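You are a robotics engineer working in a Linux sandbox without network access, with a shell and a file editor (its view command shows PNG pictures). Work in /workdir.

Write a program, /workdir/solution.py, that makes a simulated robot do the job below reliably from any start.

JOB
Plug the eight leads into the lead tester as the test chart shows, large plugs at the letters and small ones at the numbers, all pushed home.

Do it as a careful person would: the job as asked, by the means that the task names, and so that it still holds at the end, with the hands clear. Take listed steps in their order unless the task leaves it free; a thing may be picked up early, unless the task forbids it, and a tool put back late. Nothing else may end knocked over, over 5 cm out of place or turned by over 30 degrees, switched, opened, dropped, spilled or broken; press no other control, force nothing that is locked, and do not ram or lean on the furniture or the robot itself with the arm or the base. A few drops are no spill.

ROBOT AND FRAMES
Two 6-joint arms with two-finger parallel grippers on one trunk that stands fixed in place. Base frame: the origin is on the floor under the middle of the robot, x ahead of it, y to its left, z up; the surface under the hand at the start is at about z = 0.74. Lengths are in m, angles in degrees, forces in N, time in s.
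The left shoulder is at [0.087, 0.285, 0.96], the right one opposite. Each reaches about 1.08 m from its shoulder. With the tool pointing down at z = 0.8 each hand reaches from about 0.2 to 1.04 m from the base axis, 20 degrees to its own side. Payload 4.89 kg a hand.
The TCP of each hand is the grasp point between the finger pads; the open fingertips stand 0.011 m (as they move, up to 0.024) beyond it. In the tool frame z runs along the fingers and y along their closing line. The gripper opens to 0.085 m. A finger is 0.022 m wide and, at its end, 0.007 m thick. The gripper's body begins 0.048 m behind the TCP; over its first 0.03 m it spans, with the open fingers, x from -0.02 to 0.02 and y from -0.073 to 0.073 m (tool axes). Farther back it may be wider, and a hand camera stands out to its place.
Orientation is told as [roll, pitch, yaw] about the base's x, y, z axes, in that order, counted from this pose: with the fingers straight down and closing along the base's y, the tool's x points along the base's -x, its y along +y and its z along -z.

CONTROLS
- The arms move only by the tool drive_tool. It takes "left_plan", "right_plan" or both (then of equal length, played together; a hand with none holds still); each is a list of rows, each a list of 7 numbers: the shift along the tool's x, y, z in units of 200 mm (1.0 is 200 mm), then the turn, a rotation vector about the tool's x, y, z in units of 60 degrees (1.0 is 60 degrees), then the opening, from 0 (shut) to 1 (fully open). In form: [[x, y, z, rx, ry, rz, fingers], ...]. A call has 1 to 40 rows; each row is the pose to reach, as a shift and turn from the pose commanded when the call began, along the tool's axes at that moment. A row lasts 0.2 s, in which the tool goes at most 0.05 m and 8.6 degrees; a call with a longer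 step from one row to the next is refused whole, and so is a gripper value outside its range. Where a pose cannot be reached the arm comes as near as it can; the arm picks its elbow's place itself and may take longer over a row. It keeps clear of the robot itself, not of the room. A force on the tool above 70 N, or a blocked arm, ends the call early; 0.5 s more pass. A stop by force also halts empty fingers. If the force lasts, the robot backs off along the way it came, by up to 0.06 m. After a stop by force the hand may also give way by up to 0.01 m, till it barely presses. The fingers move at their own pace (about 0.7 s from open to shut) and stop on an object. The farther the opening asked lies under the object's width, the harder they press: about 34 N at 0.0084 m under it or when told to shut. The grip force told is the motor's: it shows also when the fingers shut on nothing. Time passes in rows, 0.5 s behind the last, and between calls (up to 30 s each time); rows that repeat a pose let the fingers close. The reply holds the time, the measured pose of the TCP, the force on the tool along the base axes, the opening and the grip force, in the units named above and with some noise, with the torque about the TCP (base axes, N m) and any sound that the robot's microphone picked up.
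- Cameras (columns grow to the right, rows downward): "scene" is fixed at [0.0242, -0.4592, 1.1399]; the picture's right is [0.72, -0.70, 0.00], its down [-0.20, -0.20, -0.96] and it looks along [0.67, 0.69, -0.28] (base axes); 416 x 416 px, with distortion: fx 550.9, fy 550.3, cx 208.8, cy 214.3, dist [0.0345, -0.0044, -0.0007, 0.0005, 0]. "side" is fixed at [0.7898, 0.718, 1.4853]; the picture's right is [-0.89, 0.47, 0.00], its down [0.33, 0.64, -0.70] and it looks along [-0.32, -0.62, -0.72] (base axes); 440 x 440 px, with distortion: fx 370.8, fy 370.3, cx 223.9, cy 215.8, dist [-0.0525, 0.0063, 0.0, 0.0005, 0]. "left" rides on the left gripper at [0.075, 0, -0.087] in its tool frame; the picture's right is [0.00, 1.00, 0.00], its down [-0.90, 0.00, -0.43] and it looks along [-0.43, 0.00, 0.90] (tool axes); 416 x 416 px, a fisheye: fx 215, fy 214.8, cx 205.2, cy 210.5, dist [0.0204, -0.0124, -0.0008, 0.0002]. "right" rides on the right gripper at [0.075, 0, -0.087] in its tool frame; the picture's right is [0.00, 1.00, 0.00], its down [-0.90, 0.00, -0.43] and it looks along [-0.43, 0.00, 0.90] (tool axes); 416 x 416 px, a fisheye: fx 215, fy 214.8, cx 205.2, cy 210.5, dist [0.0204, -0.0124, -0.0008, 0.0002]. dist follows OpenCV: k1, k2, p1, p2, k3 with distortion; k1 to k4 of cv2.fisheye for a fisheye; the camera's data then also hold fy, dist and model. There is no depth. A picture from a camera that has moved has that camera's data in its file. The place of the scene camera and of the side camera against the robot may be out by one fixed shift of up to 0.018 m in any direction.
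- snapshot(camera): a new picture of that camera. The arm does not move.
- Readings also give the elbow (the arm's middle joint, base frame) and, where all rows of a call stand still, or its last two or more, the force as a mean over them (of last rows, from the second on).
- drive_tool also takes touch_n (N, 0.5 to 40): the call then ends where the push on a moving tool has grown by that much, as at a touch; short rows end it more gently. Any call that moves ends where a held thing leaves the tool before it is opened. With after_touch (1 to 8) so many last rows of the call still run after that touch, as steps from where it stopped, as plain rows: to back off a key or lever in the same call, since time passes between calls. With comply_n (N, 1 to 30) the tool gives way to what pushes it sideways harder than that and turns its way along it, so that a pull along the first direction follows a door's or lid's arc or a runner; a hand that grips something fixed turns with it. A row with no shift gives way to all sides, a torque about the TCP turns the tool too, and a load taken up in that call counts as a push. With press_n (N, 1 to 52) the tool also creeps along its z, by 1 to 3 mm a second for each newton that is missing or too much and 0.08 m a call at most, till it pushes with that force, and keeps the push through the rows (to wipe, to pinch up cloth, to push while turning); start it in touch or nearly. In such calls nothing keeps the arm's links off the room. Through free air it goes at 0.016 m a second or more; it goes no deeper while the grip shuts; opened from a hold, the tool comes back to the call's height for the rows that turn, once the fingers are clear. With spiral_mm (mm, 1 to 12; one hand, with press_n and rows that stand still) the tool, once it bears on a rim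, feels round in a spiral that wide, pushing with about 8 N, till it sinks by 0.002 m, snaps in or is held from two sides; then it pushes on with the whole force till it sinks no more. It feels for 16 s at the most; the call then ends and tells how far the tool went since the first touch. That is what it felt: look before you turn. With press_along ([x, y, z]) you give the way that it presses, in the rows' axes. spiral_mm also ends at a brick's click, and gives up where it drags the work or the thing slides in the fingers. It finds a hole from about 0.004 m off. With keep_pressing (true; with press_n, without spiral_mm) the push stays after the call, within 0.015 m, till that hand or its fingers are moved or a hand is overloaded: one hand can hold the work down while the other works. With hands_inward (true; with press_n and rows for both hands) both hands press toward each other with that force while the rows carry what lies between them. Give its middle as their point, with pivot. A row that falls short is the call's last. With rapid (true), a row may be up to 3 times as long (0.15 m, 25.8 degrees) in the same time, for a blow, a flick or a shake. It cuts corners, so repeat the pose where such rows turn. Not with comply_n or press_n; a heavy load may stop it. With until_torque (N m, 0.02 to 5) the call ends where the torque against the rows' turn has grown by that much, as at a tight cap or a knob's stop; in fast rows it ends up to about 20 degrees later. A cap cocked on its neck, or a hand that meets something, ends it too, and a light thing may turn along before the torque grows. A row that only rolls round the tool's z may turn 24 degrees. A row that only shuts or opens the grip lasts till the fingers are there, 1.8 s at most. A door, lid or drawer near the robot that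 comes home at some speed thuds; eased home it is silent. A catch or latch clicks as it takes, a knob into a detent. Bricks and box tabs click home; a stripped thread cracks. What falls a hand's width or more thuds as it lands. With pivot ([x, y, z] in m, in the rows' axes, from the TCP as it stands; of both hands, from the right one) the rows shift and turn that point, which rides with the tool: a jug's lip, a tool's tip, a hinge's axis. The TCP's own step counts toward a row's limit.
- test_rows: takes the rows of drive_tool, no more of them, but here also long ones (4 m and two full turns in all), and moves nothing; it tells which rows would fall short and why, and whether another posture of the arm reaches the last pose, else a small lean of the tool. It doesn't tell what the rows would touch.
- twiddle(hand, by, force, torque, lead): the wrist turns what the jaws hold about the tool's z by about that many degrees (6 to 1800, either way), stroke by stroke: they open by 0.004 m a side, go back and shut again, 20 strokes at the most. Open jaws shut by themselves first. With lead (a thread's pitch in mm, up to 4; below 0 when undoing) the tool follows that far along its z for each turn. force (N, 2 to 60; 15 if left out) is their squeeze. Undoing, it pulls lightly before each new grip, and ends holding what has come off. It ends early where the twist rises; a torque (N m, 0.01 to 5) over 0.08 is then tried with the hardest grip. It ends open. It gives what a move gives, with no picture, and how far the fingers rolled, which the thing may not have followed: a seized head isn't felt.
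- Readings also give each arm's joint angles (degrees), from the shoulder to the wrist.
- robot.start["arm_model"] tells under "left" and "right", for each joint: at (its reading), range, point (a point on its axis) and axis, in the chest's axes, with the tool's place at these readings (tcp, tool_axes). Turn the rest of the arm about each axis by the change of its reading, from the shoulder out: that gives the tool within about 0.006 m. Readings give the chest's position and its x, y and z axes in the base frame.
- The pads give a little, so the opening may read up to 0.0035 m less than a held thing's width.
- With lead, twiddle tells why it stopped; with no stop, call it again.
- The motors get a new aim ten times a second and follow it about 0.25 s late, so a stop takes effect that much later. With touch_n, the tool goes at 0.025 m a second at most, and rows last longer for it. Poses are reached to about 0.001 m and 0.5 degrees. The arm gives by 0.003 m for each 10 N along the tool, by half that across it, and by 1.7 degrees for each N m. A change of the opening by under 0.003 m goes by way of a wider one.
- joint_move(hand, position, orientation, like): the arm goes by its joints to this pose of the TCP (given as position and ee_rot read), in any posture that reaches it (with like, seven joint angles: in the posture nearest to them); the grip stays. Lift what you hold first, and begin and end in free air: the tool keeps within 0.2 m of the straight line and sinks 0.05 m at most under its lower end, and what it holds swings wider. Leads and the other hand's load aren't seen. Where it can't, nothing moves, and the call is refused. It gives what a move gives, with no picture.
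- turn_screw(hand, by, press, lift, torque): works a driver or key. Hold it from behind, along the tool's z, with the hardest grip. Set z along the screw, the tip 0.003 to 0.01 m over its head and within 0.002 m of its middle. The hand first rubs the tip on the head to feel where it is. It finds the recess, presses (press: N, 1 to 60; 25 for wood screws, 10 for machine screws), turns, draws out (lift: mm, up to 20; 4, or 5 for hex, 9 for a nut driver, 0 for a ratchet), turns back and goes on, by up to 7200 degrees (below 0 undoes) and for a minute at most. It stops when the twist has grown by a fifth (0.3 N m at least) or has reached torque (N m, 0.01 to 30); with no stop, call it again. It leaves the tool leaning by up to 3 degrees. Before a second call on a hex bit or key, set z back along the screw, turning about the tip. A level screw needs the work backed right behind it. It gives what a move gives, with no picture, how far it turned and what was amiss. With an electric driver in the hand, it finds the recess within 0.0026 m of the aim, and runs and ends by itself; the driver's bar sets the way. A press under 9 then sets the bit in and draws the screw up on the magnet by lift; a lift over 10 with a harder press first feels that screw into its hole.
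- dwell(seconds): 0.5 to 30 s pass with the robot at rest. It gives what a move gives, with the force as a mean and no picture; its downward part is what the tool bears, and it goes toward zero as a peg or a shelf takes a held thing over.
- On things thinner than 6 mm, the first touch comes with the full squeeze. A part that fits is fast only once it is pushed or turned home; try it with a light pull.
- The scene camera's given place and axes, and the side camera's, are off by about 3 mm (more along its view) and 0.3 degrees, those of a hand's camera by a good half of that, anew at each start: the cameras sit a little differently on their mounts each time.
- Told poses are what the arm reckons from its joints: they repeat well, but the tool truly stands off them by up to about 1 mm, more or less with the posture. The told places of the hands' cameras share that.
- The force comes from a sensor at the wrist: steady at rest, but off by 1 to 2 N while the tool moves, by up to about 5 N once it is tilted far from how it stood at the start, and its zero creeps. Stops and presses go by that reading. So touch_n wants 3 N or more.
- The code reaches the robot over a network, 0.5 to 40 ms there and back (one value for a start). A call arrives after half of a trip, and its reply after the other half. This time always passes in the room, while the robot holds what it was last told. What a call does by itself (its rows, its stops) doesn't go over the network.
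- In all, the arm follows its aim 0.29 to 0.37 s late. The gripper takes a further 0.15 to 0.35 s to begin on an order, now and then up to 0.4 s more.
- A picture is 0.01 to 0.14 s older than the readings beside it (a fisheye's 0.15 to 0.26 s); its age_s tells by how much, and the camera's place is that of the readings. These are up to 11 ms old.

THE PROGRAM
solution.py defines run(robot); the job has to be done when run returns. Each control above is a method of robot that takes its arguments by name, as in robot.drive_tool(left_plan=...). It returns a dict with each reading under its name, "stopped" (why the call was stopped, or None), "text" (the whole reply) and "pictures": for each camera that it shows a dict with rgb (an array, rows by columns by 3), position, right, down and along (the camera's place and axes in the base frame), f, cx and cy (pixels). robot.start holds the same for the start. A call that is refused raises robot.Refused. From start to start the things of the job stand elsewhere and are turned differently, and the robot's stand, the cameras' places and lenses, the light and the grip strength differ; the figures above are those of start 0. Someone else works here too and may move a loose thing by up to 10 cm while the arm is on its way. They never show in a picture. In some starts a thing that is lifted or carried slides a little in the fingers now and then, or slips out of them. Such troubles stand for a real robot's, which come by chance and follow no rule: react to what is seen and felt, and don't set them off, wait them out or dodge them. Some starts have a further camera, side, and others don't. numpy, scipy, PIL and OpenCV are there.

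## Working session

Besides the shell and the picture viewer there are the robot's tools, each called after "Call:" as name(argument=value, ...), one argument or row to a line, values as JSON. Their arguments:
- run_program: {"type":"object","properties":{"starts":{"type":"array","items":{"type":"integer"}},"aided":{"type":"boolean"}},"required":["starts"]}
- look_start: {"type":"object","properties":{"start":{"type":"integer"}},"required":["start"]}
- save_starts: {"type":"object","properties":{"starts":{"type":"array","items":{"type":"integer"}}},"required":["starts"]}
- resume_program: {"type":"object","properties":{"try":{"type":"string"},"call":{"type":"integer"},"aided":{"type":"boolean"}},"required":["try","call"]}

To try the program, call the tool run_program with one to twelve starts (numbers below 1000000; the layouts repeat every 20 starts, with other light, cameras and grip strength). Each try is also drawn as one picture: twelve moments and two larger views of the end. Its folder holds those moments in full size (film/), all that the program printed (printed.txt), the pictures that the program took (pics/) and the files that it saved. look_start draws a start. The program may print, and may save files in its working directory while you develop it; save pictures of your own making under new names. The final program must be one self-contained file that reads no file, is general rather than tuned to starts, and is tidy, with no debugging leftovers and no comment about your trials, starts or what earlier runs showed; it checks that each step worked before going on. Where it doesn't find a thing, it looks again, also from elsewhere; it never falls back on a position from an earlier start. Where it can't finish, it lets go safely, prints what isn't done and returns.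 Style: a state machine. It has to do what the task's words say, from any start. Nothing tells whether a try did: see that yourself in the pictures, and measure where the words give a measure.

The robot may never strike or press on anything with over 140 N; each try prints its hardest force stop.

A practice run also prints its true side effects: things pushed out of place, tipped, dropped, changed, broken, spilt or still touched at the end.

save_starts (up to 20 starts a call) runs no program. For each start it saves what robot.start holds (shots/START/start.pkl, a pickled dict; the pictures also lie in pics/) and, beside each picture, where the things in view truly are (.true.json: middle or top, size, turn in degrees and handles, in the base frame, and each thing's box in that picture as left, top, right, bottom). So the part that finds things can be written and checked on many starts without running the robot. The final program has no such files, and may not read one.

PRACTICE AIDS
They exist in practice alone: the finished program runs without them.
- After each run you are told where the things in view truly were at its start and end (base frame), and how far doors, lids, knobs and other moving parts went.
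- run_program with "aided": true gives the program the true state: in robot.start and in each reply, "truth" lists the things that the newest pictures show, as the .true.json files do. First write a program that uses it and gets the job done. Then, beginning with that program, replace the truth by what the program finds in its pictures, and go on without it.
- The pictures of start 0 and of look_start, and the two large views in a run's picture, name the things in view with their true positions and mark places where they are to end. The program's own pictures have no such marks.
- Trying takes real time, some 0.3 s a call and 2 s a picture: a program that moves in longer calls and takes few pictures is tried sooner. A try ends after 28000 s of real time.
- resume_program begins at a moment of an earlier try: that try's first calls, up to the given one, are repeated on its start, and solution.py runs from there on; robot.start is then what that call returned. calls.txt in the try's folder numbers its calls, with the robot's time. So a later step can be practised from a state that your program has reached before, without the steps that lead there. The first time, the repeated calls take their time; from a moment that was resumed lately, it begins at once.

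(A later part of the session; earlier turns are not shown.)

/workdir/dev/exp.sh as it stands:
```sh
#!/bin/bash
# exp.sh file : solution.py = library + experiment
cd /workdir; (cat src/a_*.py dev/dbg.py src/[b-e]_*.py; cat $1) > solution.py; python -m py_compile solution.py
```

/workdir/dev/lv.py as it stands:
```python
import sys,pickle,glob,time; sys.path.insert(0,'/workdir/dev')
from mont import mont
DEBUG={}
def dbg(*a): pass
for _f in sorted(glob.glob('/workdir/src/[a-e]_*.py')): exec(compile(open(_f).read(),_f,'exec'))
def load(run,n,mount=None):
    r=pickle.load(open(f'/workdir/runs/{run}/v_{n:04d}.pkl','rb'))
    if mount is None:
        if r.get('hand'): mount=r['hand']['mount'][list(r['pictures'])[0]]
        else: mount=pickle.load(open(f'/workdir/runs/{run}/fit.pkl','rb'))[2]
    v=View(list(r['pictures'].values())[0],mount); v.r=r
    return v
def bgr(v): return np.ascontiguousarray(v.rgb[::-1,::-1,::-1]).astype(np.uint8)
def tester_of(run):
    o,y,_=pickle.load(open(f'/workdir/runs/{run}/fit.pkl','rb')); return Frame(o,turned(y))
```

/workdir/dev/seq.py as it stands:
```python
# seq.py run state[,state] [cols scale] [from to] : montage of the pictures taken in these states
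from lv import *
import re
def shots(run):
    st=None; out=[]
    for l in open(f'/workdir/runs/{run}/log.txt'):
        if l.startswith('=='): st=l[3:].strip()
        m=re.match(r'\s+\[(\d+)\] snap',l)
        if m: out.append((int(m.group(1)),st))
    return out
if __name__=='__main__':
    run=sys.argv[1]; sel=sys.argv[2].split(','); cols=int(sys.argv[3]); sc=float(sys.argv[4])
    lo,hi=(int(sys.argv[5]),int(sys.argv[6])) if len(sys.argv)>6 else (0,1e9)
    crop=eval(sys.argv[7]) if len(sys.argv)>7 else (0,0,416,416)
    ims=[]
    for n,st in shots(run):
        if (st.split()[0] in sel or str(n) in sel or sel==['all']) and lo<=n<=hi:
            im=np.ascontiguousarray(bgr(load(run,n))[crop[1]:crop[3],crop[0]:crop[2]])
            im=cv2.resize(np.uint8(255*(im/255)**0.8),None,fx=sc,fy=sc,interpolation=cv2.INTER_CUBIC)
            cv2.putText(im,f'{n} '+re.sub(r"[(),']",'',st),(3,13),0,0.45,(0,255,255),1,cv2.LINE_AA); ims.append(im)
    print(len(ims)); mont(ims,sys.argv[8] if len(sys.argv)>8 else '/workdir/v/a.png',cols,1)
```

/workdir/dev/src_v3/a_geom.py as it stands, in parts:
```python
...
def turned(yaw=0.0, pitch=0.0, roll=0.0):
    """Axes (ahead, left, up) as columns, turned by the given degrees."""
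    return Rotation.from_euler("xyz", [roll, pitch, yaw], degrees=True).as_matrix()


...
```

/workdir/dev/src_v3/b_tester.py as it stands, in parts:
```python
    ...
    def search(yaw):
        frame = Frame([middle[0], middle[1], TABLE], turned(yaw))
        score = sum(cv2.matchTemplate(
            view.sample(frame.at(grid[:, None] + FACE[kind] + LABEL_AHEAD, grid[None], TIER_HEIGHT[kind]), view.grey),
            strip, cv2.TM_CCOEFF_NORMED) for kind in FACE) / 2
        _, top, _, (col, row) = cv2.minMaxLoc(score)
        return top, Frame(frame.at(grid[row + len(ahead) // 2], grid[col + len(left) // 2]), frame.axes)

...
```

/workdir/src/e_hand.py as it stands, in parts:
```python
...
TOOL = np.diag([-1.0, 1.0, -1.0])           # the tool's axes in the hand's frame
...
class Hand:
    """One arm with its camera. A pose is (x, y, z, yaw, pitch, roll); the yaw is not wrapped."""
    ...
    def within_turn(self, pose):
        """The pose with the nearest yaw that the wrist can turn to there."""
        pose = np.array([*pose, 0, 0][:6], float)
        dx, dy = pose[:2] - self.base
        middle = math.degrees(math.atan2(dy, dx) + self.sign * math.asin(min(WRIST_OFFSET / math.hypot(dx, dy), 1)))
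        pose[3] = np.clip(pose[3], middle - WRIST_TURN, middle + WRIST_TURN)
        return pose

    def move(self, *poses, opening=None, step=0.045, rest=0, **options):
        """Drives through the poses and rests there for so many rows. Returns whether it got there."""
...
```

```bash
cd /workdir && cat > dev/m12.py <<'E'
import pickle,re,sys,numpy as np
o=pickle.load(open(f'/workdir/runs/{sys.argv[1]}/reach.pkl','rb'))
for (side,yaw,z,x),(poses,t) in o.items():
    m=re.search(r'short: row ([\d, ]+) \((.*?);',t)
    bad=[int(a) for a in m.group(1).split(',')] if m else []
    s=''.join('#' if i+1 in bad else '.' for i in range(1,len(poses)))
    if yaw in (0,180,-120): print(side,yaw,z,x,s,m.group(2)[-28:] if m else t[:30])
E
python dev/m12.py 020_start72
```

```text
right 0 0.765 0.2 ###############################  would meet the robot's body
right 0 0.765 0.24 ###############################  would meet the robot's body
right 0 0.765 0.28 ###############################  would meet the robot's body
right 0 0.765 0.32 ###############################  would meet the robot's body
right 0 0.765 0.36 ............................... every row is in reach
right 0 0.765 0.4 ..............................# s end (1 is at the shoulder)
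right 0 0.91 0.2 ###############################  would meet the robot's body
right 0 0.91 0.24 ###############################  would meet the robot's body
right 0 0.91 0.28 .......................######## arm would meet the other arm
right 0 0.91 0.32 ........................####### arm would meet the other arm
right 0 0.91 0.36 ..............................# s end (1 is at the shoulder)
right 0 0.91 0.4 ..............................# s end (1 is at the shoulder)
right 0 1.1 0.2 ###..................##########  would meet the robot's body
right 0 1.1 0.24 ......................######### arm would meet the other arm
right 0 1.1 0.28 ........................####### arm would meet the other arm
right 0 1.1 0.32 ...........................#### arm would meet the other arm
right 0 1.1 0.36 ............................### s end (1 is at the shoulder)
right 0 1.1 0.4 ...........................#### s end (1 is at the shoulder)
right 180 0.765 0.2 ###############################  would meet the robot's body
right 180 0.765 0.24 ###############################  would meet the robot's body
right 180 0.765 0.28 ###############################  would meet the robot's body
right 180 0.765 0.32 ###############################  would meet the robot's body
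right 180 0.765 0.36 ............................... every row is in reach
right 180 0.765 0.4 ..............................# s end (1 is at the shoulder)
right 180 0.91 0.2 ###############################  would meet the robot's body
right 180 0.91 0.24 ###############################  would meet the robot's body
right 180 0.91 0.28 ........................####### arm would meet the other arm
right 180 0.91 0.32 ............................... every row is in reach
right 180 0.91 0.36 ..............................# s end (1 is at the shoulder)
right 180 0.91 0.4 ..............................# s end (1 is at the shoulder)
right 180 1.1 0.2 ####.................##########  would meet the robot's body
right 180 1.1 0.24 ......................######### arm would meet the other arm
right 180 1.1 0.28 ........................####### arm would meet the other arm
right 180 1.1 0.32 ...........................#### arm would meet the other arm
right 180 1.1 0.36 ............................### s end (1 is at the shoulder)
right 180 1.1 0.4 ...........................#### s end (1 is at the shoulder)
right -120 0.765 0.2 ###############################  would meet the robot's body
right -120 0.765 0.24 ###############################  would meet the robot's body
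right -120 0.765 0.28 ###############################  would meet the robot's body
right -120 0.765 0.32 ###############################  would meet the robot's body
right -120 0.765 0.36 ............................... every row is in reach
right -120 0.765 0.4 ..............................# s end (1 is at the shoulder)
right -120 0.91 0.2 ###############################  would meet the robot's body
right -120 0.91 0.24 ###############################  would meet the robot's body
right -120 0.91 0.28 .......................######## arm would meet the other arm
right -120 0.91 0.32 ............................... every row is in reach
right -120 0.91 0.36 ..............................# s end (1 is at the shoulder)
right -120 0.91 0.4 ..............................# s end (1 is at the shoulder)
right -120 1.1 0.2 ###..................##########  would meet the robot's body
right -120 1.1 0.24 ......................######### arm would meet the other arm
right -120 1.1 0.28 ........................####### arm would meet the other arm
right -120 1.1 0.32 ...........................#### arm would meet the other arm
right -120 1.1 0.36 ............................### s end (1 is at the shoulder)
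right -120 1.1 0.4 ...........................#### s end (1 is at the shoulder)
left 0 0.765 0.2 ###############################  would meet the robot's body
left 0 0.765 0.24 ###############################  would meet the robot's body
left 0 0.765 0.28 ###############################  would meet the robot's body
left 0 0.765 0.32 ###############################  would meet the robot's body
left 0 0.765 0.36 ............................... every row is in reach
left 0 0.765 0.4 ..............................# s end (1 is at the shoulder)
left 0 0.91 0.2 ###############################  would meet the robot's body
left 0 0.91 0.24 ###############################  would meet the robot's body
left 0 0.91 0.28 .......................######## arm would meet the other arm
left 0 0.91 0.32 ........................####### arm would meet the other arm
left 0 0.91 0.36 ..............................# s end (1 is at the shoulder)
left 0 0.91 0.4 ..............................# s end (1 is at the shoulder)
left 0 1.1 0.2 ###..................##########  would meet the robot's body
left 0 1.1 0.24 ......................######### arm would meet the other arm
left 0 1.1 0.28 ........................####### arm would meet the other arm
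left 0 1.1 0.32 ...........................#### arm would meet the other arm
left 0 1.1 0.36 ............................### s end (1 is at the shoulder)
left 0 1.1 0.4 ...........................#### s end (1 is at the shoulder)
left 180 0.765 0.2 ###############################  would meet the robot's body
left 180 0.765 0.24 ###############################  would meet the robot's body
left 180 0.765 0.28 ###############################  would meet the robot's body
left 180 0.765 0.32 ###############################  would meet the robot's body
left 180 0.765 0.36 ............................... every row is in reach
left 180 0.765 0.4 ..............................# s end (1 is at the shoulder)
left 180 0.91 0.2 ###############################  would meet the robot's body
left 180 0.91 0.24 ###############################  would meet the robot's body
left 180 0.91 0.28 .......................######## arm would meet the other arm
left 180 0.91 0.32 ............................... every row is in reach
left 180 0.91 0.36 ..............................# s end (1 is at the shoulder)
left 180 0.91 0.4 ..............................# s end (1 is at the shoulder)
left 180 1.1 0.2 ###..................##########  would meet the robot's body
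left 180 1.1 0.24 ......................######### arm would meet the other arm
left 180 1.1 0.28 ........................####### arm would meet the other arm
left 180 1.1 0.32 ...........................#### arm would meet the other arm
left 180 1.1 0.36 ............................### s end (1 is at the shoulder)
left 180 1.1 0.4 ...........................#### s end (1 is at the shoulder)
left -120 0.765 0.2 ###############################  would meet the robot's body
left -120 0.765 0.24 ###############################  would meet the robot's body
left -120 0.765 0.28 ###############################  would meet the robot's body
left -120 0.765 0.32 ###############################  would meet the robot's body
left -120 0.765 0.36 ............................... every row is in reach
left -120 0.765 0.4 ..............................# s end (1 is at the shoulder)
left -120 0.91 0.2 ###############################  would meet the robot's body
left -120 0.91 0.24 ###############################  would meet the robot's body
left -120 0.91 0.28 .........................###### arm would meet the other arm
left -120 0.91 0.32 ............................... every row is in reach
left -120 0.91 0.36 ..............................# s end (1 is at the shoulder)
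left -120 0.91 0.4 ..............................# s end (1 is at the shoulder)
left -120 1.1 0.2 ###..................##########  would meet the robot's body
left -120 1.1 0.24 ......................######### arm would meet the other arm
left -120 1.1 0.28 ........................####### arm would meet the other arm
left -120 1.1 0.32 ...........................#### arm would meet the other arm
left -120 1.1 0.36 ............................### s end (1 is at the shoulder)
left -120 1.1 0.4 ...........................#### s end (1 is at the shoulder)
```

```bash
cd /workdir && cat > dev/e8.py <<'E'

def run(robot):
    L, R = Hand(robot, 'left'), Hand(robot, 'right')
    out = {}
    for hand, other in ((R, L), (L, R)):
        other.move([0.5, other.sign * 0.62, 1.2, 0])
        hand.move([0.5, 0, 1.05, 0])
        for yaw in ((0, 90, 190, -90) if hand is R else (0, -90, -190, 90)):
            hand.move([0.5, 0, 1.05, yaw])
            axes = turned(*hand.aim[3:]) @ TOOL
            for z in (0.765, 0.91, 1.10):
                for y in np.arange(-0.5, 0.51, 0.05):
                    poses = [hand.within_turn([x, y, z, yaw]) for x in np.arange(0.45, 0.11, -0.01)]
                    rows = [[*((p[:3] - hand.aim[:3]) @ axes / 0.2), *(Rotation.from_matrix(axes.T @ turned(*p[3:]) @ TOOL).as_rotvec(degrees=True) / 60), 1] for p in poses]
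                    r = robot.test_rows(**{hand.side + '_plan': np.array(rows).tolist()})
                    out[hand.side, yaw, z, round(y, 2)] = (poses, r['text'])
        hand.move([0.5, 0, 1.05, 0])
    _pk.dump(out, open('reach.pkl', 'wb'))
E
dev/exp.sh dev/e8.py
cat > dev/m12.py <<'E'
import pickle,re,sys,numpy as np,collections
o=pickle.load(open(f'/workdir/runs/{sys.argv[1]}/reach.pkl','rb'))
L=collections.defaultdict(list)
for (side,yaw,z,y),(poses,t) in o.items():
    m=re.search(r'short: row ([\d, ]+) \((.*?);',t)
    bad=[int(a) for a in m.group(1).split(',')] if m else []
    why='' if not m else 'B' if 'body' in m.group(2) else 'O' if 'other' in m.group(2) else 'J' if 'end' in m.group(2) else '?'
    L[side,yaw,z].append(f'{round(100*poses[bad[0]-1][0]) if bad else 0:3d}{why:1s}')
print(' '*18,' '.join(f'{y:3d} ' for y in range(-50,51,5)))
for k,v in L.items(): print(f'{k[0]:5s} {k[1]:5d} {k[2]:6.3f}',' '.join(v))
E
```

```text
(no output)
```

Call:
run_program(
  starts=[72],
  aided=true,
)

```text
start 72: the program ran to its end; ended at 53 s after 520 calls; force stops 0; side effects: none; picture: runs/021_start72/film.png
truly, at the start (base frame, m): red test lead middle [0.342, 0.305, 0.743]; red lead large plug middle [0.439, 0.336, 0.747], turned -78.0 degrees; red lead small plug middle [0.397, 0.297, 0.746], turned -78.0 degrees; orange test lead middle [0.41, -0.126, 0.743]; orange lead large plug middle [0.507, -0.094, 0.747], turned -77.0 degrees; orange lead small plug middle [0.465, -0.134, 0.746], turned -78.0 degrees; yellow test lead middle [0.278, 0.151, 0.743]; yellow lead large plug middle [0.38, 0.146, 0.747], turned -100.0 degrees; yellow lead small plug middle [0.327, 0.124, 0.746], turned -100.0 degrees; green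 test lead middle [0.289, 0.011, 0.743]; green lead large plug middle [0.389, -0.011, 0.747], turned -108.0 degrees; green lead small plug middle [0.333, -0.024, 0.746], turned -108.0 degrees; blue test lead middle [0.284, 0.398, 0.743]; blue lead large plug middle [0.387, 0.394, 0.747], turned -99.0 degrees; blue lead small plug middle [0.334, 0.371, 0.746], turned -99.0 degrees; purple test lead middle [0.314, 0.092, 0.743]
truly, at the end (base frame, m): red test lead middle [0.342, 0.305, 0.743]; red lead large plug middle [0.439, 0.336, 0.747], turned -78.0 degrees; red lead small plug middle [0.397, 0.297, 0.746], turned -78.0 degrees; orange test lead middle [0.41, -0.126, 0.743]; orange lead large plug middle [0.507, -0.094, 0.747], turned -77.0 degrees; orange lead small plug middle [0.465, -0.134, 0.746], turned -78.0 degrees; yellow test lead middle [0.278, 0.151, 0.743]; yellow lead large plug middle [0.38, 0.146, 0.747], turned -100.0 degrees; yellow lead small plug middle [0.327, 0.124, 0.746], turned -100.0 degrees; green test lead middle [0.289, 0.011, 0.743]; green lead large plug middle [0.389, -0.011, 0.747], turned -108.0 degrees; green lead small plug middle [0.333, -0.024, 0.746], turned -108.0 degrees; blue test lead middle [0.284, 0.398, 0.743]; blue lead large plug middle [0.387, 0.394, 0.747], turned -99.0 degrees; blue lead small plug middle [0.334, 0.371, 0.746], turned -99.0 degrees; purple test lead middle [0.314, 0.092, 0.743]
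```

```bash
cd /workdir && python dev/m12.py 021_start72
```

```text
                   -50  -45  -40  -35  -30  -25  -20  -15  -10   -5    0    5   10   15   20   25   30   35   40   45   50 
right     0  0.765  31B  32B  33B  32B  30B  27B  22B  17B  17B  17B  17B  17B  17B  17B  20O  25O  27O  30O  32O  45J  45J
right     0  0.910  24B  25B  25B  25B  23B  18B   0    0    0    0    0    0    0    0   23O  31O  32O  31O  27O  45J  45J
right     0  1.100  16?  22B  20B  17?   0    0    0    0    0    0    0    0    0    0   24O  27O  29O  45J  45J  45J  45J
right    90  0.765  31B  32B  33B  32B  30B  27B  23B  23B  23B  23B  23B  23B  23B  23B  23B  25O  27O  30O  32O  45J  45J
right    90  0.910  24B  24B  25B  25B  23B  18B   0    0    0    0    0    0    0    0   22O  28O  30O  30O  27O  45J  45J
right    90  1.100  16J  22B  20B  17?   0    0    0    0    0    0    0    0    0    0   24O  27O  29O  45J  45J  45J  45J
right   190  0.765  31B  32B  33B  32B  30B  27B  22B  18B  18B  18B  18B  18B  18B  18B  20O  25O  27O  30O  32O  45J  45J
right   190  0.910  24B  24B  24B  23B  20B  14B   0    0    0    0    0    0    0    0   24O  26O  28O  27O  27O  45J  45J
right   190  1.100  16J  22B  20B  17B   0    0    0    0    0    0    0    0    0    0   24O  27O  29O  45J  45J  45J  45J
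right   -90  0.765  31B  32B  33B  32B  30B  27B  23B  23B  23B  23B  23B  23B  23B  23B  23B  25O  27O  30O  32O  45J  45J
right   -90  0.910  24B  25B  25B  25B  23B  18B   0    0    0    0    0    0    0   21O  23O  28O  30O  30O  27O  45J  45J
right   -90  1.100  16?  22B  20B  17?   0    0    0    0    0    0    0    0    0    0   24O  27O  29O  45J  45J  45J  45J
left      0  0.765  45J  45J  32O  30O  27O  25O  20O  17B  17B  17B  17B  17B  17B  17B  22B  27B  30B  32B  33B  32B  31B
left      0  0.910  45J  45J  27O  31O  32O  31O  22O   0    0    0    0    0    0    0    0   18B  23B  25B  25B  25B  24B
left      0  1.100  45J  45J  45J  45J  29O  26O  24O   0    0    0    0    0    0    0    0    0    0   17?  20B  22B  16?
left    -90  0.765  45J  45J  32O  30O  27O  25O  23B  23B  23B  23B  23B  23B  23B  23B  23B  27B  30B  32B  33B  32B  31B
left    -90  0.910  45J  45J  27O  30O  30O  28O  22O   0    0    0    0    0    0    0    0   18B  23B  25B  25B  24B  24B
left    -90  1.100  45J  45J  45J  45J  29O  26O  24O   0    0    0    0    0    0    0    0    0    0   17?  20B  22B  16J
left   -190  0.765  45J  45J  32O  30O  27O  25O  20O  18B  18B  18B  18B  18B  18B  18B  22B  27B  30B  32B  33B  32B  31B
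left   -190  0.910  45J  45J  27O  27O  28O  26O  24O   0    0    0    0    0    0    0    0   14B  20B  23B  24B  24B  24B
left   -190  1.100  45J  45J  45J  45J  29O  26O  24O   0    0    0    0    0    0    0    0    0    0   17B  20B  22B  16J
left     90  0.765  45J  45J  32O  30O  27O  25O  23B  23B  23B  23B  23B  23B  23B  23B  23B  27B  30B  32B  33B  32B  31B
left     90  0.910  45J  45J  27O  30O  30O  28O  23O  21O   0    0    0    0    0    0    0   18B  23B  25B  25B  25B  24B
left     90  1.100  45J  45J  45J  45J  29O  26O  24O   0    0    0    0    0    0    0    0    0    0   17?  20B  22B  16?
```

```bash
cd /workdir/dev && grep -n "^== \(find_plug\|inspect\|comb\|lay\)" ../runs/019_start62/log.txt | wc -l; python - <<'E'
from seq import *
for n,st in shots('019_start62'):
    if n>130: print(n,st.replace("'",""),end='; ')
E
```

```text
51
131 find_plug (6, large); 133 inspect (6, large); 135 inspect (6, large); 145 present (6, large); 151 choose (6, large); 153 choose (6, large); 156 find_plug (0, large); 158 inspect (0, large); 160 inspect (0, large); 170 present (0, large); 176 choose (0, large); 178 choose (0, large); 181 find_plug (1, large); 183 inspect (1, large); 185 inspect (1, large); 195 present (1, large); 201 choose (1, large); 203 choose (1, large); 206 find_plug (4, large); 208 inspect (4, large); 210 inspect (4, large); 220 present (4, large); 226 find_plug (4, small); 229 inspect (4, small); 231 inspect (4, small); 240 present (4, small); 246 find_plug (1, small); 248 find_plug (1, small); 250 find_plug (1, small); 252 find_plug (1, small); 254 find_plug (1, small); 257 find_plug (1, small); 259 find_plug (1, small); 261 find_plug (1, small); 263 find_plug (1, small); 265 find_plug (1, small); 267 find_plug (1, small); 269 find_plug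 (1, small); 271 find_plug (1, small); 273 find_plug (1, small); 275 find_plug (1, small); 277 find_plug (1, small); 279 find_plug (1, small); 281 find_plug (1, small); 283 find_plug (1, small); 285 find_plug (1, small); 287 find_plug (1, small); 289 find_plug (1, small); 291 find_plug (1, small); 293 find_plug (1, small); 295 find_plug (0, small); 298 inspect (0, small); 300 inspect (0, small); 309 present (0, small); 315 find_plug (6, small); 317 inspect (6, small); 319 inspect (6, small); 328 present (6, small); 334 find_plug (2, small); 336 inspect (2, small); 338 inspect (2, small); 347 present (2, small); 353 find_plug (7, small); 355 inspect (7, small); 357 inspect (7, small); 366 present (7, small); 372 find_plug (5, small); 374 inspect (5, small); 376 inspect (5, small); 389 find_plug (5, small); 392 inspect (5, small); 394 inspect (5, small); 410 find_plug (5, small); 412 inspect (5, small); 414 inspect (5, small); 428 find_plug (3, small); 432 inspect (3, small); 434 inspect (3, small); 444 present (3, small); 450 find_plug (1, small); 452 inspect (1, small); 454 inspect (1, small); 463 present (1, small); 469 find_plug (5, small); 471 inspect (5, small); 473 inspect (5, small); 482 present (5, small); 488 check (5, small); 490 check (5, small); 
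```

```bash
cd /workdir/dev && python seq.py 019_start62 176,201,246,250,372,374,376,389,392,410,412,428 4 1.2 0 999 "(50,100,370,400)"
```

```text
12
```

View /workdir/v/a.png

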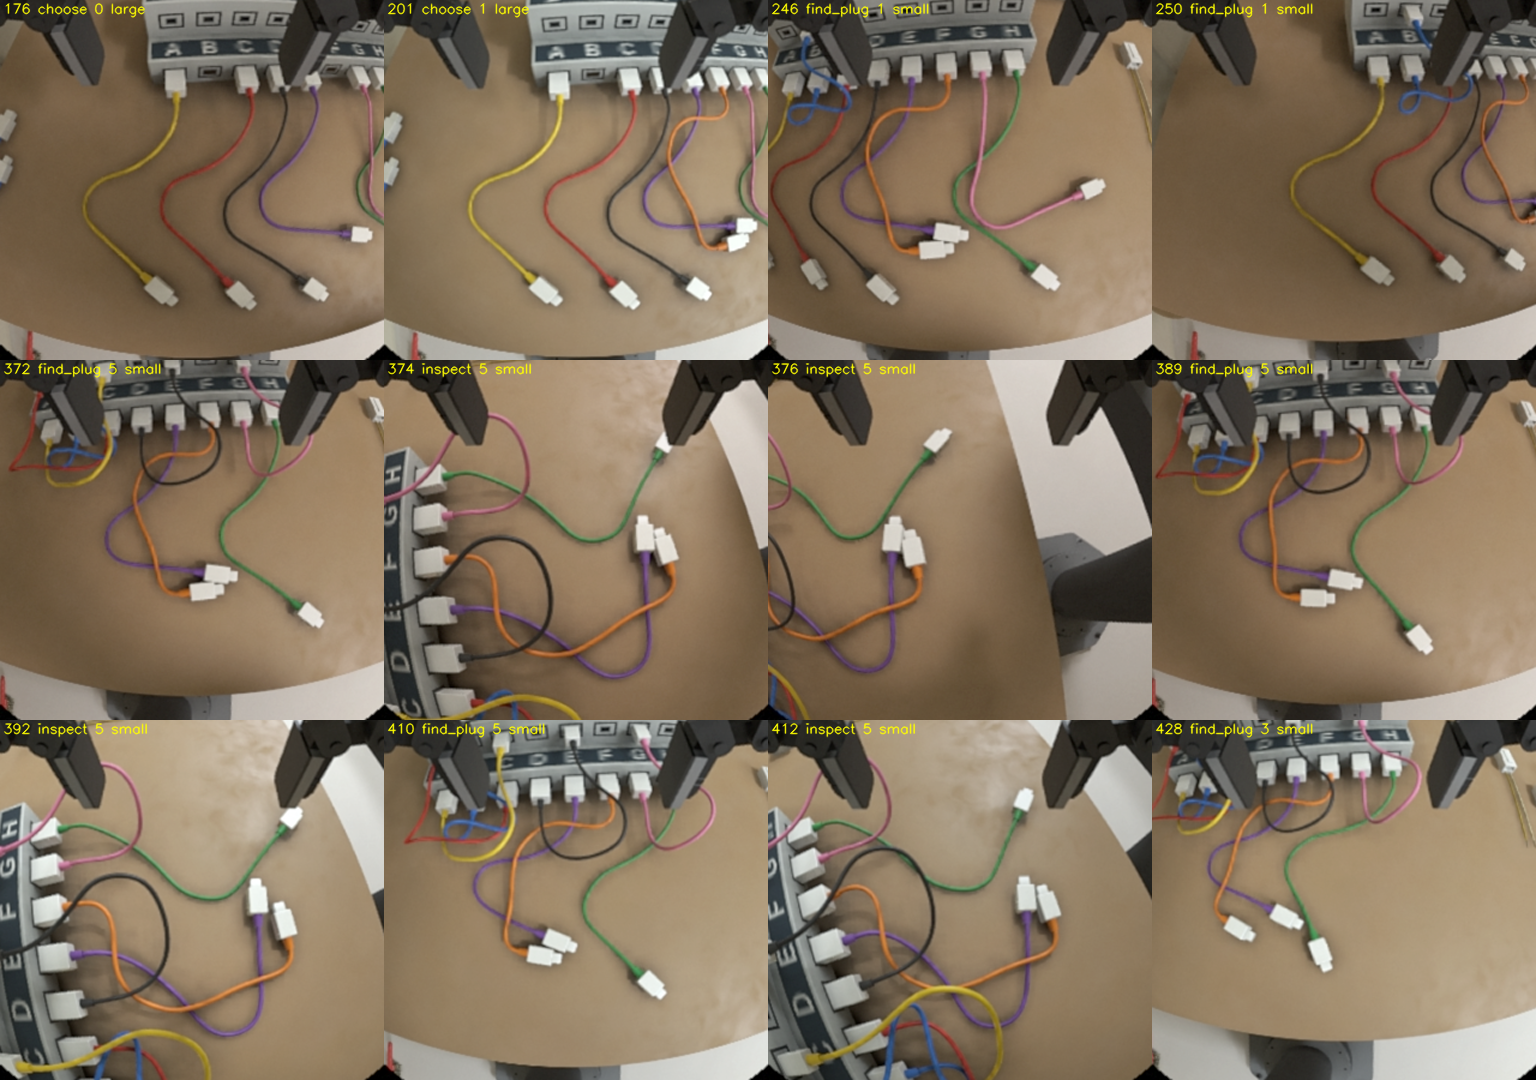

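```bash
cd /workdir && awk '/grasp \(0, .small.\)/{f=1} f{print; n++} n>12{exit}' runs/019_start47/log.txt | cut -c1-250; awk '/grasp \(2, .small.\)/{f=1} f{print; n++} n>12{exit}' runs/019_start69/log.txt | cut -c1-250; grep -B1 -A0 "grasp (0, 'small')" runs/019_start47/log.txt;  grep -B1 -A0 "grasp (2, 'small')" runs/019_start69/log.txt; awk '/grasp \(5, .small.\)/{f=1} f{print; n++} n>16{exit}' runs/019_start62/log.txt | cut -c1-250; grep -h "touch_n': 4" runs/019_start7[03]/log.txt | cut -c1-200 | head -40
```

```text
== grasp (0, 'small')
  [287] t=634.4 (2s) r n=5  p=[0.4348, 0.2816, 0.8712] r=[0.0, 7.5, -179.8] F=[0.93, 0.23, -0.63] w=0.0224  
  [288] t=635.7 (1s) r n=3  p=[0.4347, 0.2816, 0.8059] r=[0.0, 7.5, -179.8] F=[1.1, 0.4, -0.5] w=0.0224  
  [289] t=638.0 (2s) r n=8 {'touch_n': 4} p=[0.4347, 0.2814, 0.7712] r=[0.0, 7.5, -179.8] F=[1.6, -0.2, 0.3] w=0.0224  
== comb (0, 'small')
  [290] t=639.2 (1s) r n=1  p=[0.4346, 0.2814, 0.7712] r=[0.0, 7.5, -179.8] F=[1.03, 0.13, -0.04] w=0.0264  
  [291] t=640.1 (1s) r n=1  p=[0.4347, 0.2814, 0.801] r=[-0.1, 7.5, -179.8] F=[0.6, 0.7, -0.9] w=0.0264  
  [292] t=641.2 (1s) r n=1  p=[0.4556, 0.281, 0.8016] r=[0.0, 0.0, -179.7] F=[0.5, 0.5, -1.0] w=0.0264  
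  [293] t=643.5 (3s) r n=8 {'touch_n': 4} p=[0.4561, 0.2815, 0.7676] r=[0.0, 0.0, -179.7] F=[1.0, 0.0, 2.0] w=0.0264  
  [294] t=644.4 (2s) r n=1  p=[0.4558, 0.2813, 0.8011] r=[0.0, 0.0, -179.7] F=[1.1, 0.0, -0.6] w=0.0264  
  [295] t=645.7 (1s) r n=3  p=[0.4006, 0.2807, 0.8019] r=[0.0, 0.0, -179.7] F=[1.5, 0.6, -0.6] w=0.0264  
  [296] t=648.0 (2s) r n=8 {'touch_n': 4} p=[0.4006, 0.281, 0.7667] r=[0.1, -0.1, -179.7] F=[0.5, 0.4, -0.6] w=0.0264  
  [297] t=648.9 (1s) r n=1  p=[0.4007, 0.281, 0.8019] r=[0.0, 0.0, -179.7] F=[1.4, 0.1, -1.1] w=0.0264  
== grasp (2, 'small')
  [326] t=701.6 (3s) r n=5  p=[0.3657, 0.2671, 0.8663] r=[0.2, -0.2, 173.7] F=[-0.35, 0.01, 0.06] w=0.022  
  [327] t=702.9 (1s) r n=3  p=[0.3653, 0.2671, 0.8011] r=[0.3, -0.2, 173.7] F=[-0.5, 0.0, 0.2] w=0.022  
  [328] t=705.1 (2s) r n=8 {'touch_n': 4} p=[0.3653, 0.2669, 0.7667] r=[0.2, -0.2, 173.7] F=[-0.2, 0.2, 0.3] w=0.022  
== comb (2, 'small')
  [329] t=706.4 (2s) r n=1  p=[0.3653, 0.2669, 0.7667] r=[0.2, -0.2, 173.7] F=[-0.15, 0.01, 0.49] w=0.0258  
  [330] t=707.2 (1s) r n=1  p=[0.3653, 0.2669, 0.7985] r=[0.2, -0.2, 173.7] F=[-0.1, 0.3, -0.1] w=0.0258  
  [331] t=708.0 (1s) r n=1  p=[0.3834, 0.2651, 0.7991] r=[0.2, -0.2, 173.7] F=[-0.5, 0.0, 0.0] w=0.0258  
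  [332] t=710.1 (2s) r n=8 {'touch_n': 4} p=[0.3833, 0.2648, 0.7754] r=[0.2, -0.2, 173.7] F=[-0.5, -0.2, 1.0] w=0.0258  stopped in row 8 (right hand): the force on the tool changed by as much as was asked; the commanded pose now lies on the row's lin
  [333] t=710.9 (1s) r n=1  p=[0.3831, 0.2647, 0.8013] r=[0.2, -0.2, 173.7] F=[-0.4, 0.3, 0.1] w=0.0258  
  [334] t=712.1 (1s) r n=3  p=[0.3274, 0.2717, 0.8015] r=[0.2, -0.1, 173.7] F=[0.0, 0.0, 0.1] w=0.0258  
  [335] t=714.4 (1s) r n=8 {'touch_n': 4} p=[0.327, 0.2715, 0.766] r=[-0.1, 0.2, 173.7] F=[-0.3, 0.0, 0.5] w=0.0258  
  [336] t=721.4 (10s) r n=32 {'touch_n': 4} p=[0.3573, 0.2683, 0.7665] r=[-0.1, 0.2, 173.7] F=[0.0, 0.3, 0.0] w=0.0258  
    fit [0.4338 0.2821 0.7472] [180.   8.  -0.] 0.985 [0.68 0.24 0.21]
== grasp (0, 'small')
--
    fit [0.3968 0.2792 0.7467] [166.   2.   1.] 0.991 [0.68 0.27 0.24]
== grasp (0, 'small')
    fit [0.3572 0.2685 0.7459] [174.   3.   0.] 0.982 [0.88 0.75 0.26]
== grasp (2, 'small')
--
    fit [0.3198 0.2699 0.7464] [164.  -0.   4.] 0.981 [0.84 0.71 0.25]
== grasp (2, 'small')
== grasp (5, 'small')
  [395] t=868.6 (2s) r n=5  p=[0.4197, -0.0807, 0.8688] r=[0.1, -0.1, -101.3] F=[0.55, 0.57, 1.05] w=0.0215  
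  [396] t=869.9 (1s) r n=3  p=[0.4194, -0.0815, 0.8036] r=[0.1, -0.1, -101.3] F=[-0.3, 0.2, 1.4] w=0.0215  
  [397] t=872.1 (2s) r n=8 {'touch_n': 4} p=[0.4189, -0.0809, 0.7759] r=[0.1, -0.1, -101.3] F=[-0.2, 1.5, 2.2] w=0.0215  stopped in row 8 (right hand): the force on the tool changed by as much as was asked; the commanded pose now lies on the row's li
== comb (5, 'small')
  [398] t=873.6 (2s) r n=1  p=[0.4189, -0.0809, 0.7759] r=[0.1, -0.1, -101.3] F=[-0.08, 1.29, 1.08] w=0.0255  
  [399] t=874.5 (1s) r n=1  p=[0.4183, -0.0812, 0.8011] r=[0.1, -0.1, -101.3] F=[0.3, 1.6, 1.0] w=0.0255  
  [400] t=875.4 (1s) r n=1  p=[0.423, -0.0629, 0.8013] r=[-0.4, 0.0, -100.9] F=[0.3, 0.1, 0.7] w=0.0255  
  [401] t=877.6 (4s) r n=8 {'touch_n': 4} p=[0.4238, -0.0627, 0.7754] r=[-0.4, -0.1, -101.0] F=[-0.4, 0.5, 2.5] w=0.0255  stopped in row 8 (right hand): the force on the tool changed by as much as was asked; the commanded pose now lies on the row's l
  [402] t=878.5 (2s) r n=1  p=[0.4234, -0.0633, 0.8014] r=[-0.3, -0.1, -101.0] F=[0.7, 0.3, 1.4] w=0.0255  
  [403] t=879.7 (1s) r n=3  p=[0.4121, -0.117, 0.8017] r=[0.3, 0.0, -101.0] F=[0.1, 1.1, 1.4] w=0.0255  
  [404] t=882.0 (3s) r n=8 {'touch_n': 4} p=[0.4122, -0.1176, 0.7666] r=[0.3, -0.1, -101.0] F=[0.8, 1.3, 0.7] w=0.0255  
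  [405] t=889.1 (25s) r n=32 {'touch_n': 4} p=[0.4181, -0.0874, 0.7669] r=[0.2, -0.1, -100.9] F=[-0.4, 0.4, 3.3] w=0.0255  
  [406] t=890.6 (4s) r n=1  p=[0.4183, -0.0875, 0.7674] r=[0.3, -0.1, -101.0] F=[0.62, 0.29, 2.89] w=0.0115  
== let_go (5, 'small')
  [407] t=891.9 (4s) r n=1  p=[0.4181, -0.0874, 0.7671] r=[0.3, 0.0, -100.9] F=[-0.04, 0.25, 3.59] w=0.0196  
  [408] t=893.8 (3s) r n=6  p=[0.4169, -0.0883, 0.9005] r=[0.3, 0.0, -101.0] F=[-0.3, 1.2, 1.6] w=0.0196  
  [41] t=72.0 (2s) l n=8 {'touch_n': 4} p=[0.4911, 0.2833, 0.7692] r=[0.2, -0.1, 19.9] F=[0.2, 0.4, 0.8] w=0.0275  
  [65] t=126.4 (2s) l n=8 {'touch_n': 4} p=[0.3397, 0.2673, 0.769] r=[0.1, 0.0, 25.1] F=[0.3, 0.2, 0.2] w=0.0272  
  [89] t=183.1 (2s) l n=8 {'touch_n': 4} p=[0.3328, 0.1643, 0.7691] r=[-0.1, 0.3, -5.1] F=[0.2, 0.2, 0.9] w=0.0267  
  [113] t=235.8 (3s) l n=8 {'touch_n': 4} p=[0.3944, 0.1104, 0.7694] r=[0.0, 0.4, -8.3] F=[0.7, 0.7, 0.6] w=0.0272  
  [137] t=291.8 (2s) l n=8 {'touch_n': 4} p=[0.3778, 0.1127, 0.7691] r=[0.0, -0.2, -115.3] F=[0.4, 0.6, 1.0] w=0.0267  
  [161] t=345.4 (3s) l n=8 {'touch_n': 4} p=[0.385, -0.0424, 0.7697] r=[0.2, 0.4, -6.0] F=[0.2, 0.6, 0.8] w=0.0272  
  [185] t=397.5 (2s) l n=8 {'touch_n': 4} p=[0.46, -0.1239, 0.7689] r=[0.1, 0.2, -21.7] F=[0.5, 0.6, 0.6] w=0.0275  
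  [209] t=452.1 (2s) l n=8 {'touch_n': 4} p=[0.4441, -0.2577, 0.7694] r=[0.0, -0.1, -35.4] F=[0.9, 0.9, 0.9] w=0.0275  
  [229] t=502.3 (2s) l n=8 {'touch_n': 4} p=[0.3729, -0.0975, 0.7695] r=[-0.2, 0.0, -77.9] F=[0.7, 0.8, 1.0] w=0.022  
  [248] t=544.7 (4s) l n=8 {'touch_n': 4} p=[0.3274, -0.0019, 0.7718] r=[-0.1, 11.9, -110.1] F=[0.6, 0.9, 1.5] w=0.0225  
  [267] t=587.4 (2s) l n=8 {'touch_n': 4} p=[0.3164, -0.0475, 0.7685] r=[0.1, 0.2, -118.4] F=[0.8, 1.0, 1.4] w=0.0225  
  [286] t=625.9 (2s) l n=8 {'touch_n': 4} p=[0.3408, 0.05, 0.7697] r=[-0.2, -0.1, -96.0] F=[0.4, 0.2, 1.6] w=0.0215  
  [305] t=662.5 (6s) l n=8 {'touch_n': 4} p=[0.4426, 0.1472, 0.7706] r=[-0.1, 7.3, -53.4] F=[1.1, 0.5, 1.5] w=0.0225  
  [324] t=700.4 (2s) l n=8 {'touch_n': 4} p=[0.3356, 0.1624, 0.7692] r=[0.0, 0.0, -140.2] F=[0.5, 0.8, 0.9] w=0.0225  
  [344] t=741.6 (2s) l n=8 {'touch_n': 4} p=[0.3519, 0.2611, 0.7691] r=[0.0, 0.0, -171.2] F=[0.6, 0.6, 1.1] w=0.0215  
  [364] t=781.3 (2s) l n=8 {'touch_n': 4} p=[0.3658, 0.2083, 0.7694] r=[-0.1, -0.1, -114.6] F=[1.1, 0.6, 1.0] w=0.0225  
  [45] t=80.4 (2s) l n=8 {'touch_n': 4} p=[0.3515, 0.1169, 0.769] r=[0.0, -0.2, -0.6] F=[-0.1, 0.3, -0.1] w=0.0273  
  [69] t=136.2 (2s) l n=8 {'touch_n': 4} p=[0.3802, 0.2258, 0.7692] r=[0.0, 0.0, -9.4] F=[0.0, 0.2, -0.2] w=0.0273  
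  [93] t=191.3 (2s) l n=8 {'touch_n': 4} p=[0.3431, 0.0332, 0.7691] r=[0.0, 0.0, -1.5] F=[0.3, 0.1, -0.5] w=0.0273  
  [117] t=245.1 (2s) l n=8 {'touch_n': 4} p=[0.3997, -0.0382, 0.768] r=[0.3, -0.1, -9.4] F=[-0.1, -0.3, -0.3] w=0.0273  
  [141] t=298.0 (1s) l n=8 {'touch_n': 4} p=[0.3669, -0.1008, 0.7688] r=[0.2, -0.1, 1.3] F=[-0.3, 0.1, -0.1] w=0.0273  
  [165] t=351.6 (2s) l n=8 {'touch_n': 4} p=[0.4689, -0.1895, 0.7683] r=[0.3, -0.1, -22.0] F=[0.0, 0.2, 0.2] w=0.0273  
  [189] t=405.7 (2s) l n=8 {'touch_n': 4} p=[0.4029, 0.3037, 0.7682] r=[0.0, 0.3, 5.0] F=[0.0, 0.0, 0.4] w=0.0273  
  [214] t=465.8 (2s) r n=8 {'touch_n': 4} p=[0.4048, -0.3095, 0.7693] r=[0.2, 0.0, -4.5] F=[0.1, 0.0, 0.3] w=0.0267  
  [234] t=514.1 (2s) r n=8 {'touch_n': 4} p=[0.4425, -0.2044, 0.769] r=[0.0, 0.0, -39.3] F=[0.1, -0.1, 0.2] w=0.022  
  [253] t=553.6 (2s) r n=8 {'touch_n': 4} p=[0.2735, 0.0468, 0.7692] r=[0.1, -0.2, -100.5] F=[0.3, 0.0, 0.2] w=0.0223  
  [272] t=593.4 (3s) r n=8 {'touch_n': 4} p=[0.3318, -0.1329, 0.7702] r=[0.1, -0.3, -93.2] F=[0.3, 0.0, 0.0] w=0.022  
  [291] t=632.5 (2s) r n=8 {'touch_n': 4} p=[0.3615, -0.2095, 0.7691] r=[0.0, 0.0, -85.5] F=[0.3, -0.2, 0.5] w=0.0223  
  [310] t=672.0 (2s) r n=8 {'touch_n': 4} p=[0.3012, -0.0318, 0.7688] r=[-0.2, -0.2, -108.8] F=[0.1, 0.3, 0.3] w=0.022  
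  [330] t=718.2 (2s) l n=8 {'touch_n': 4} p=[0.2431, 0.1665, 0.7709] r=[0.0, 10.0, -135.7] F=[1.0, 0.5, 0.6] w=0.0223  
  [351] t=761.1 (2s) l n=8 {'touch_n': 4} p=[0.2891, 0.1947, 0.7695] r=[-0.1, -0.3, 175.4] F=[0.4, 0.7, -0.1] w=0.0223  
  [372] t=806.4 (2s) l n=8 {'touch_n': 4} p=[0.266, 0.1104, 0.7697] r=[-0.2, 0.0, -162.7] F=[0.4, 0.4, -0.1] w=0.022  
```

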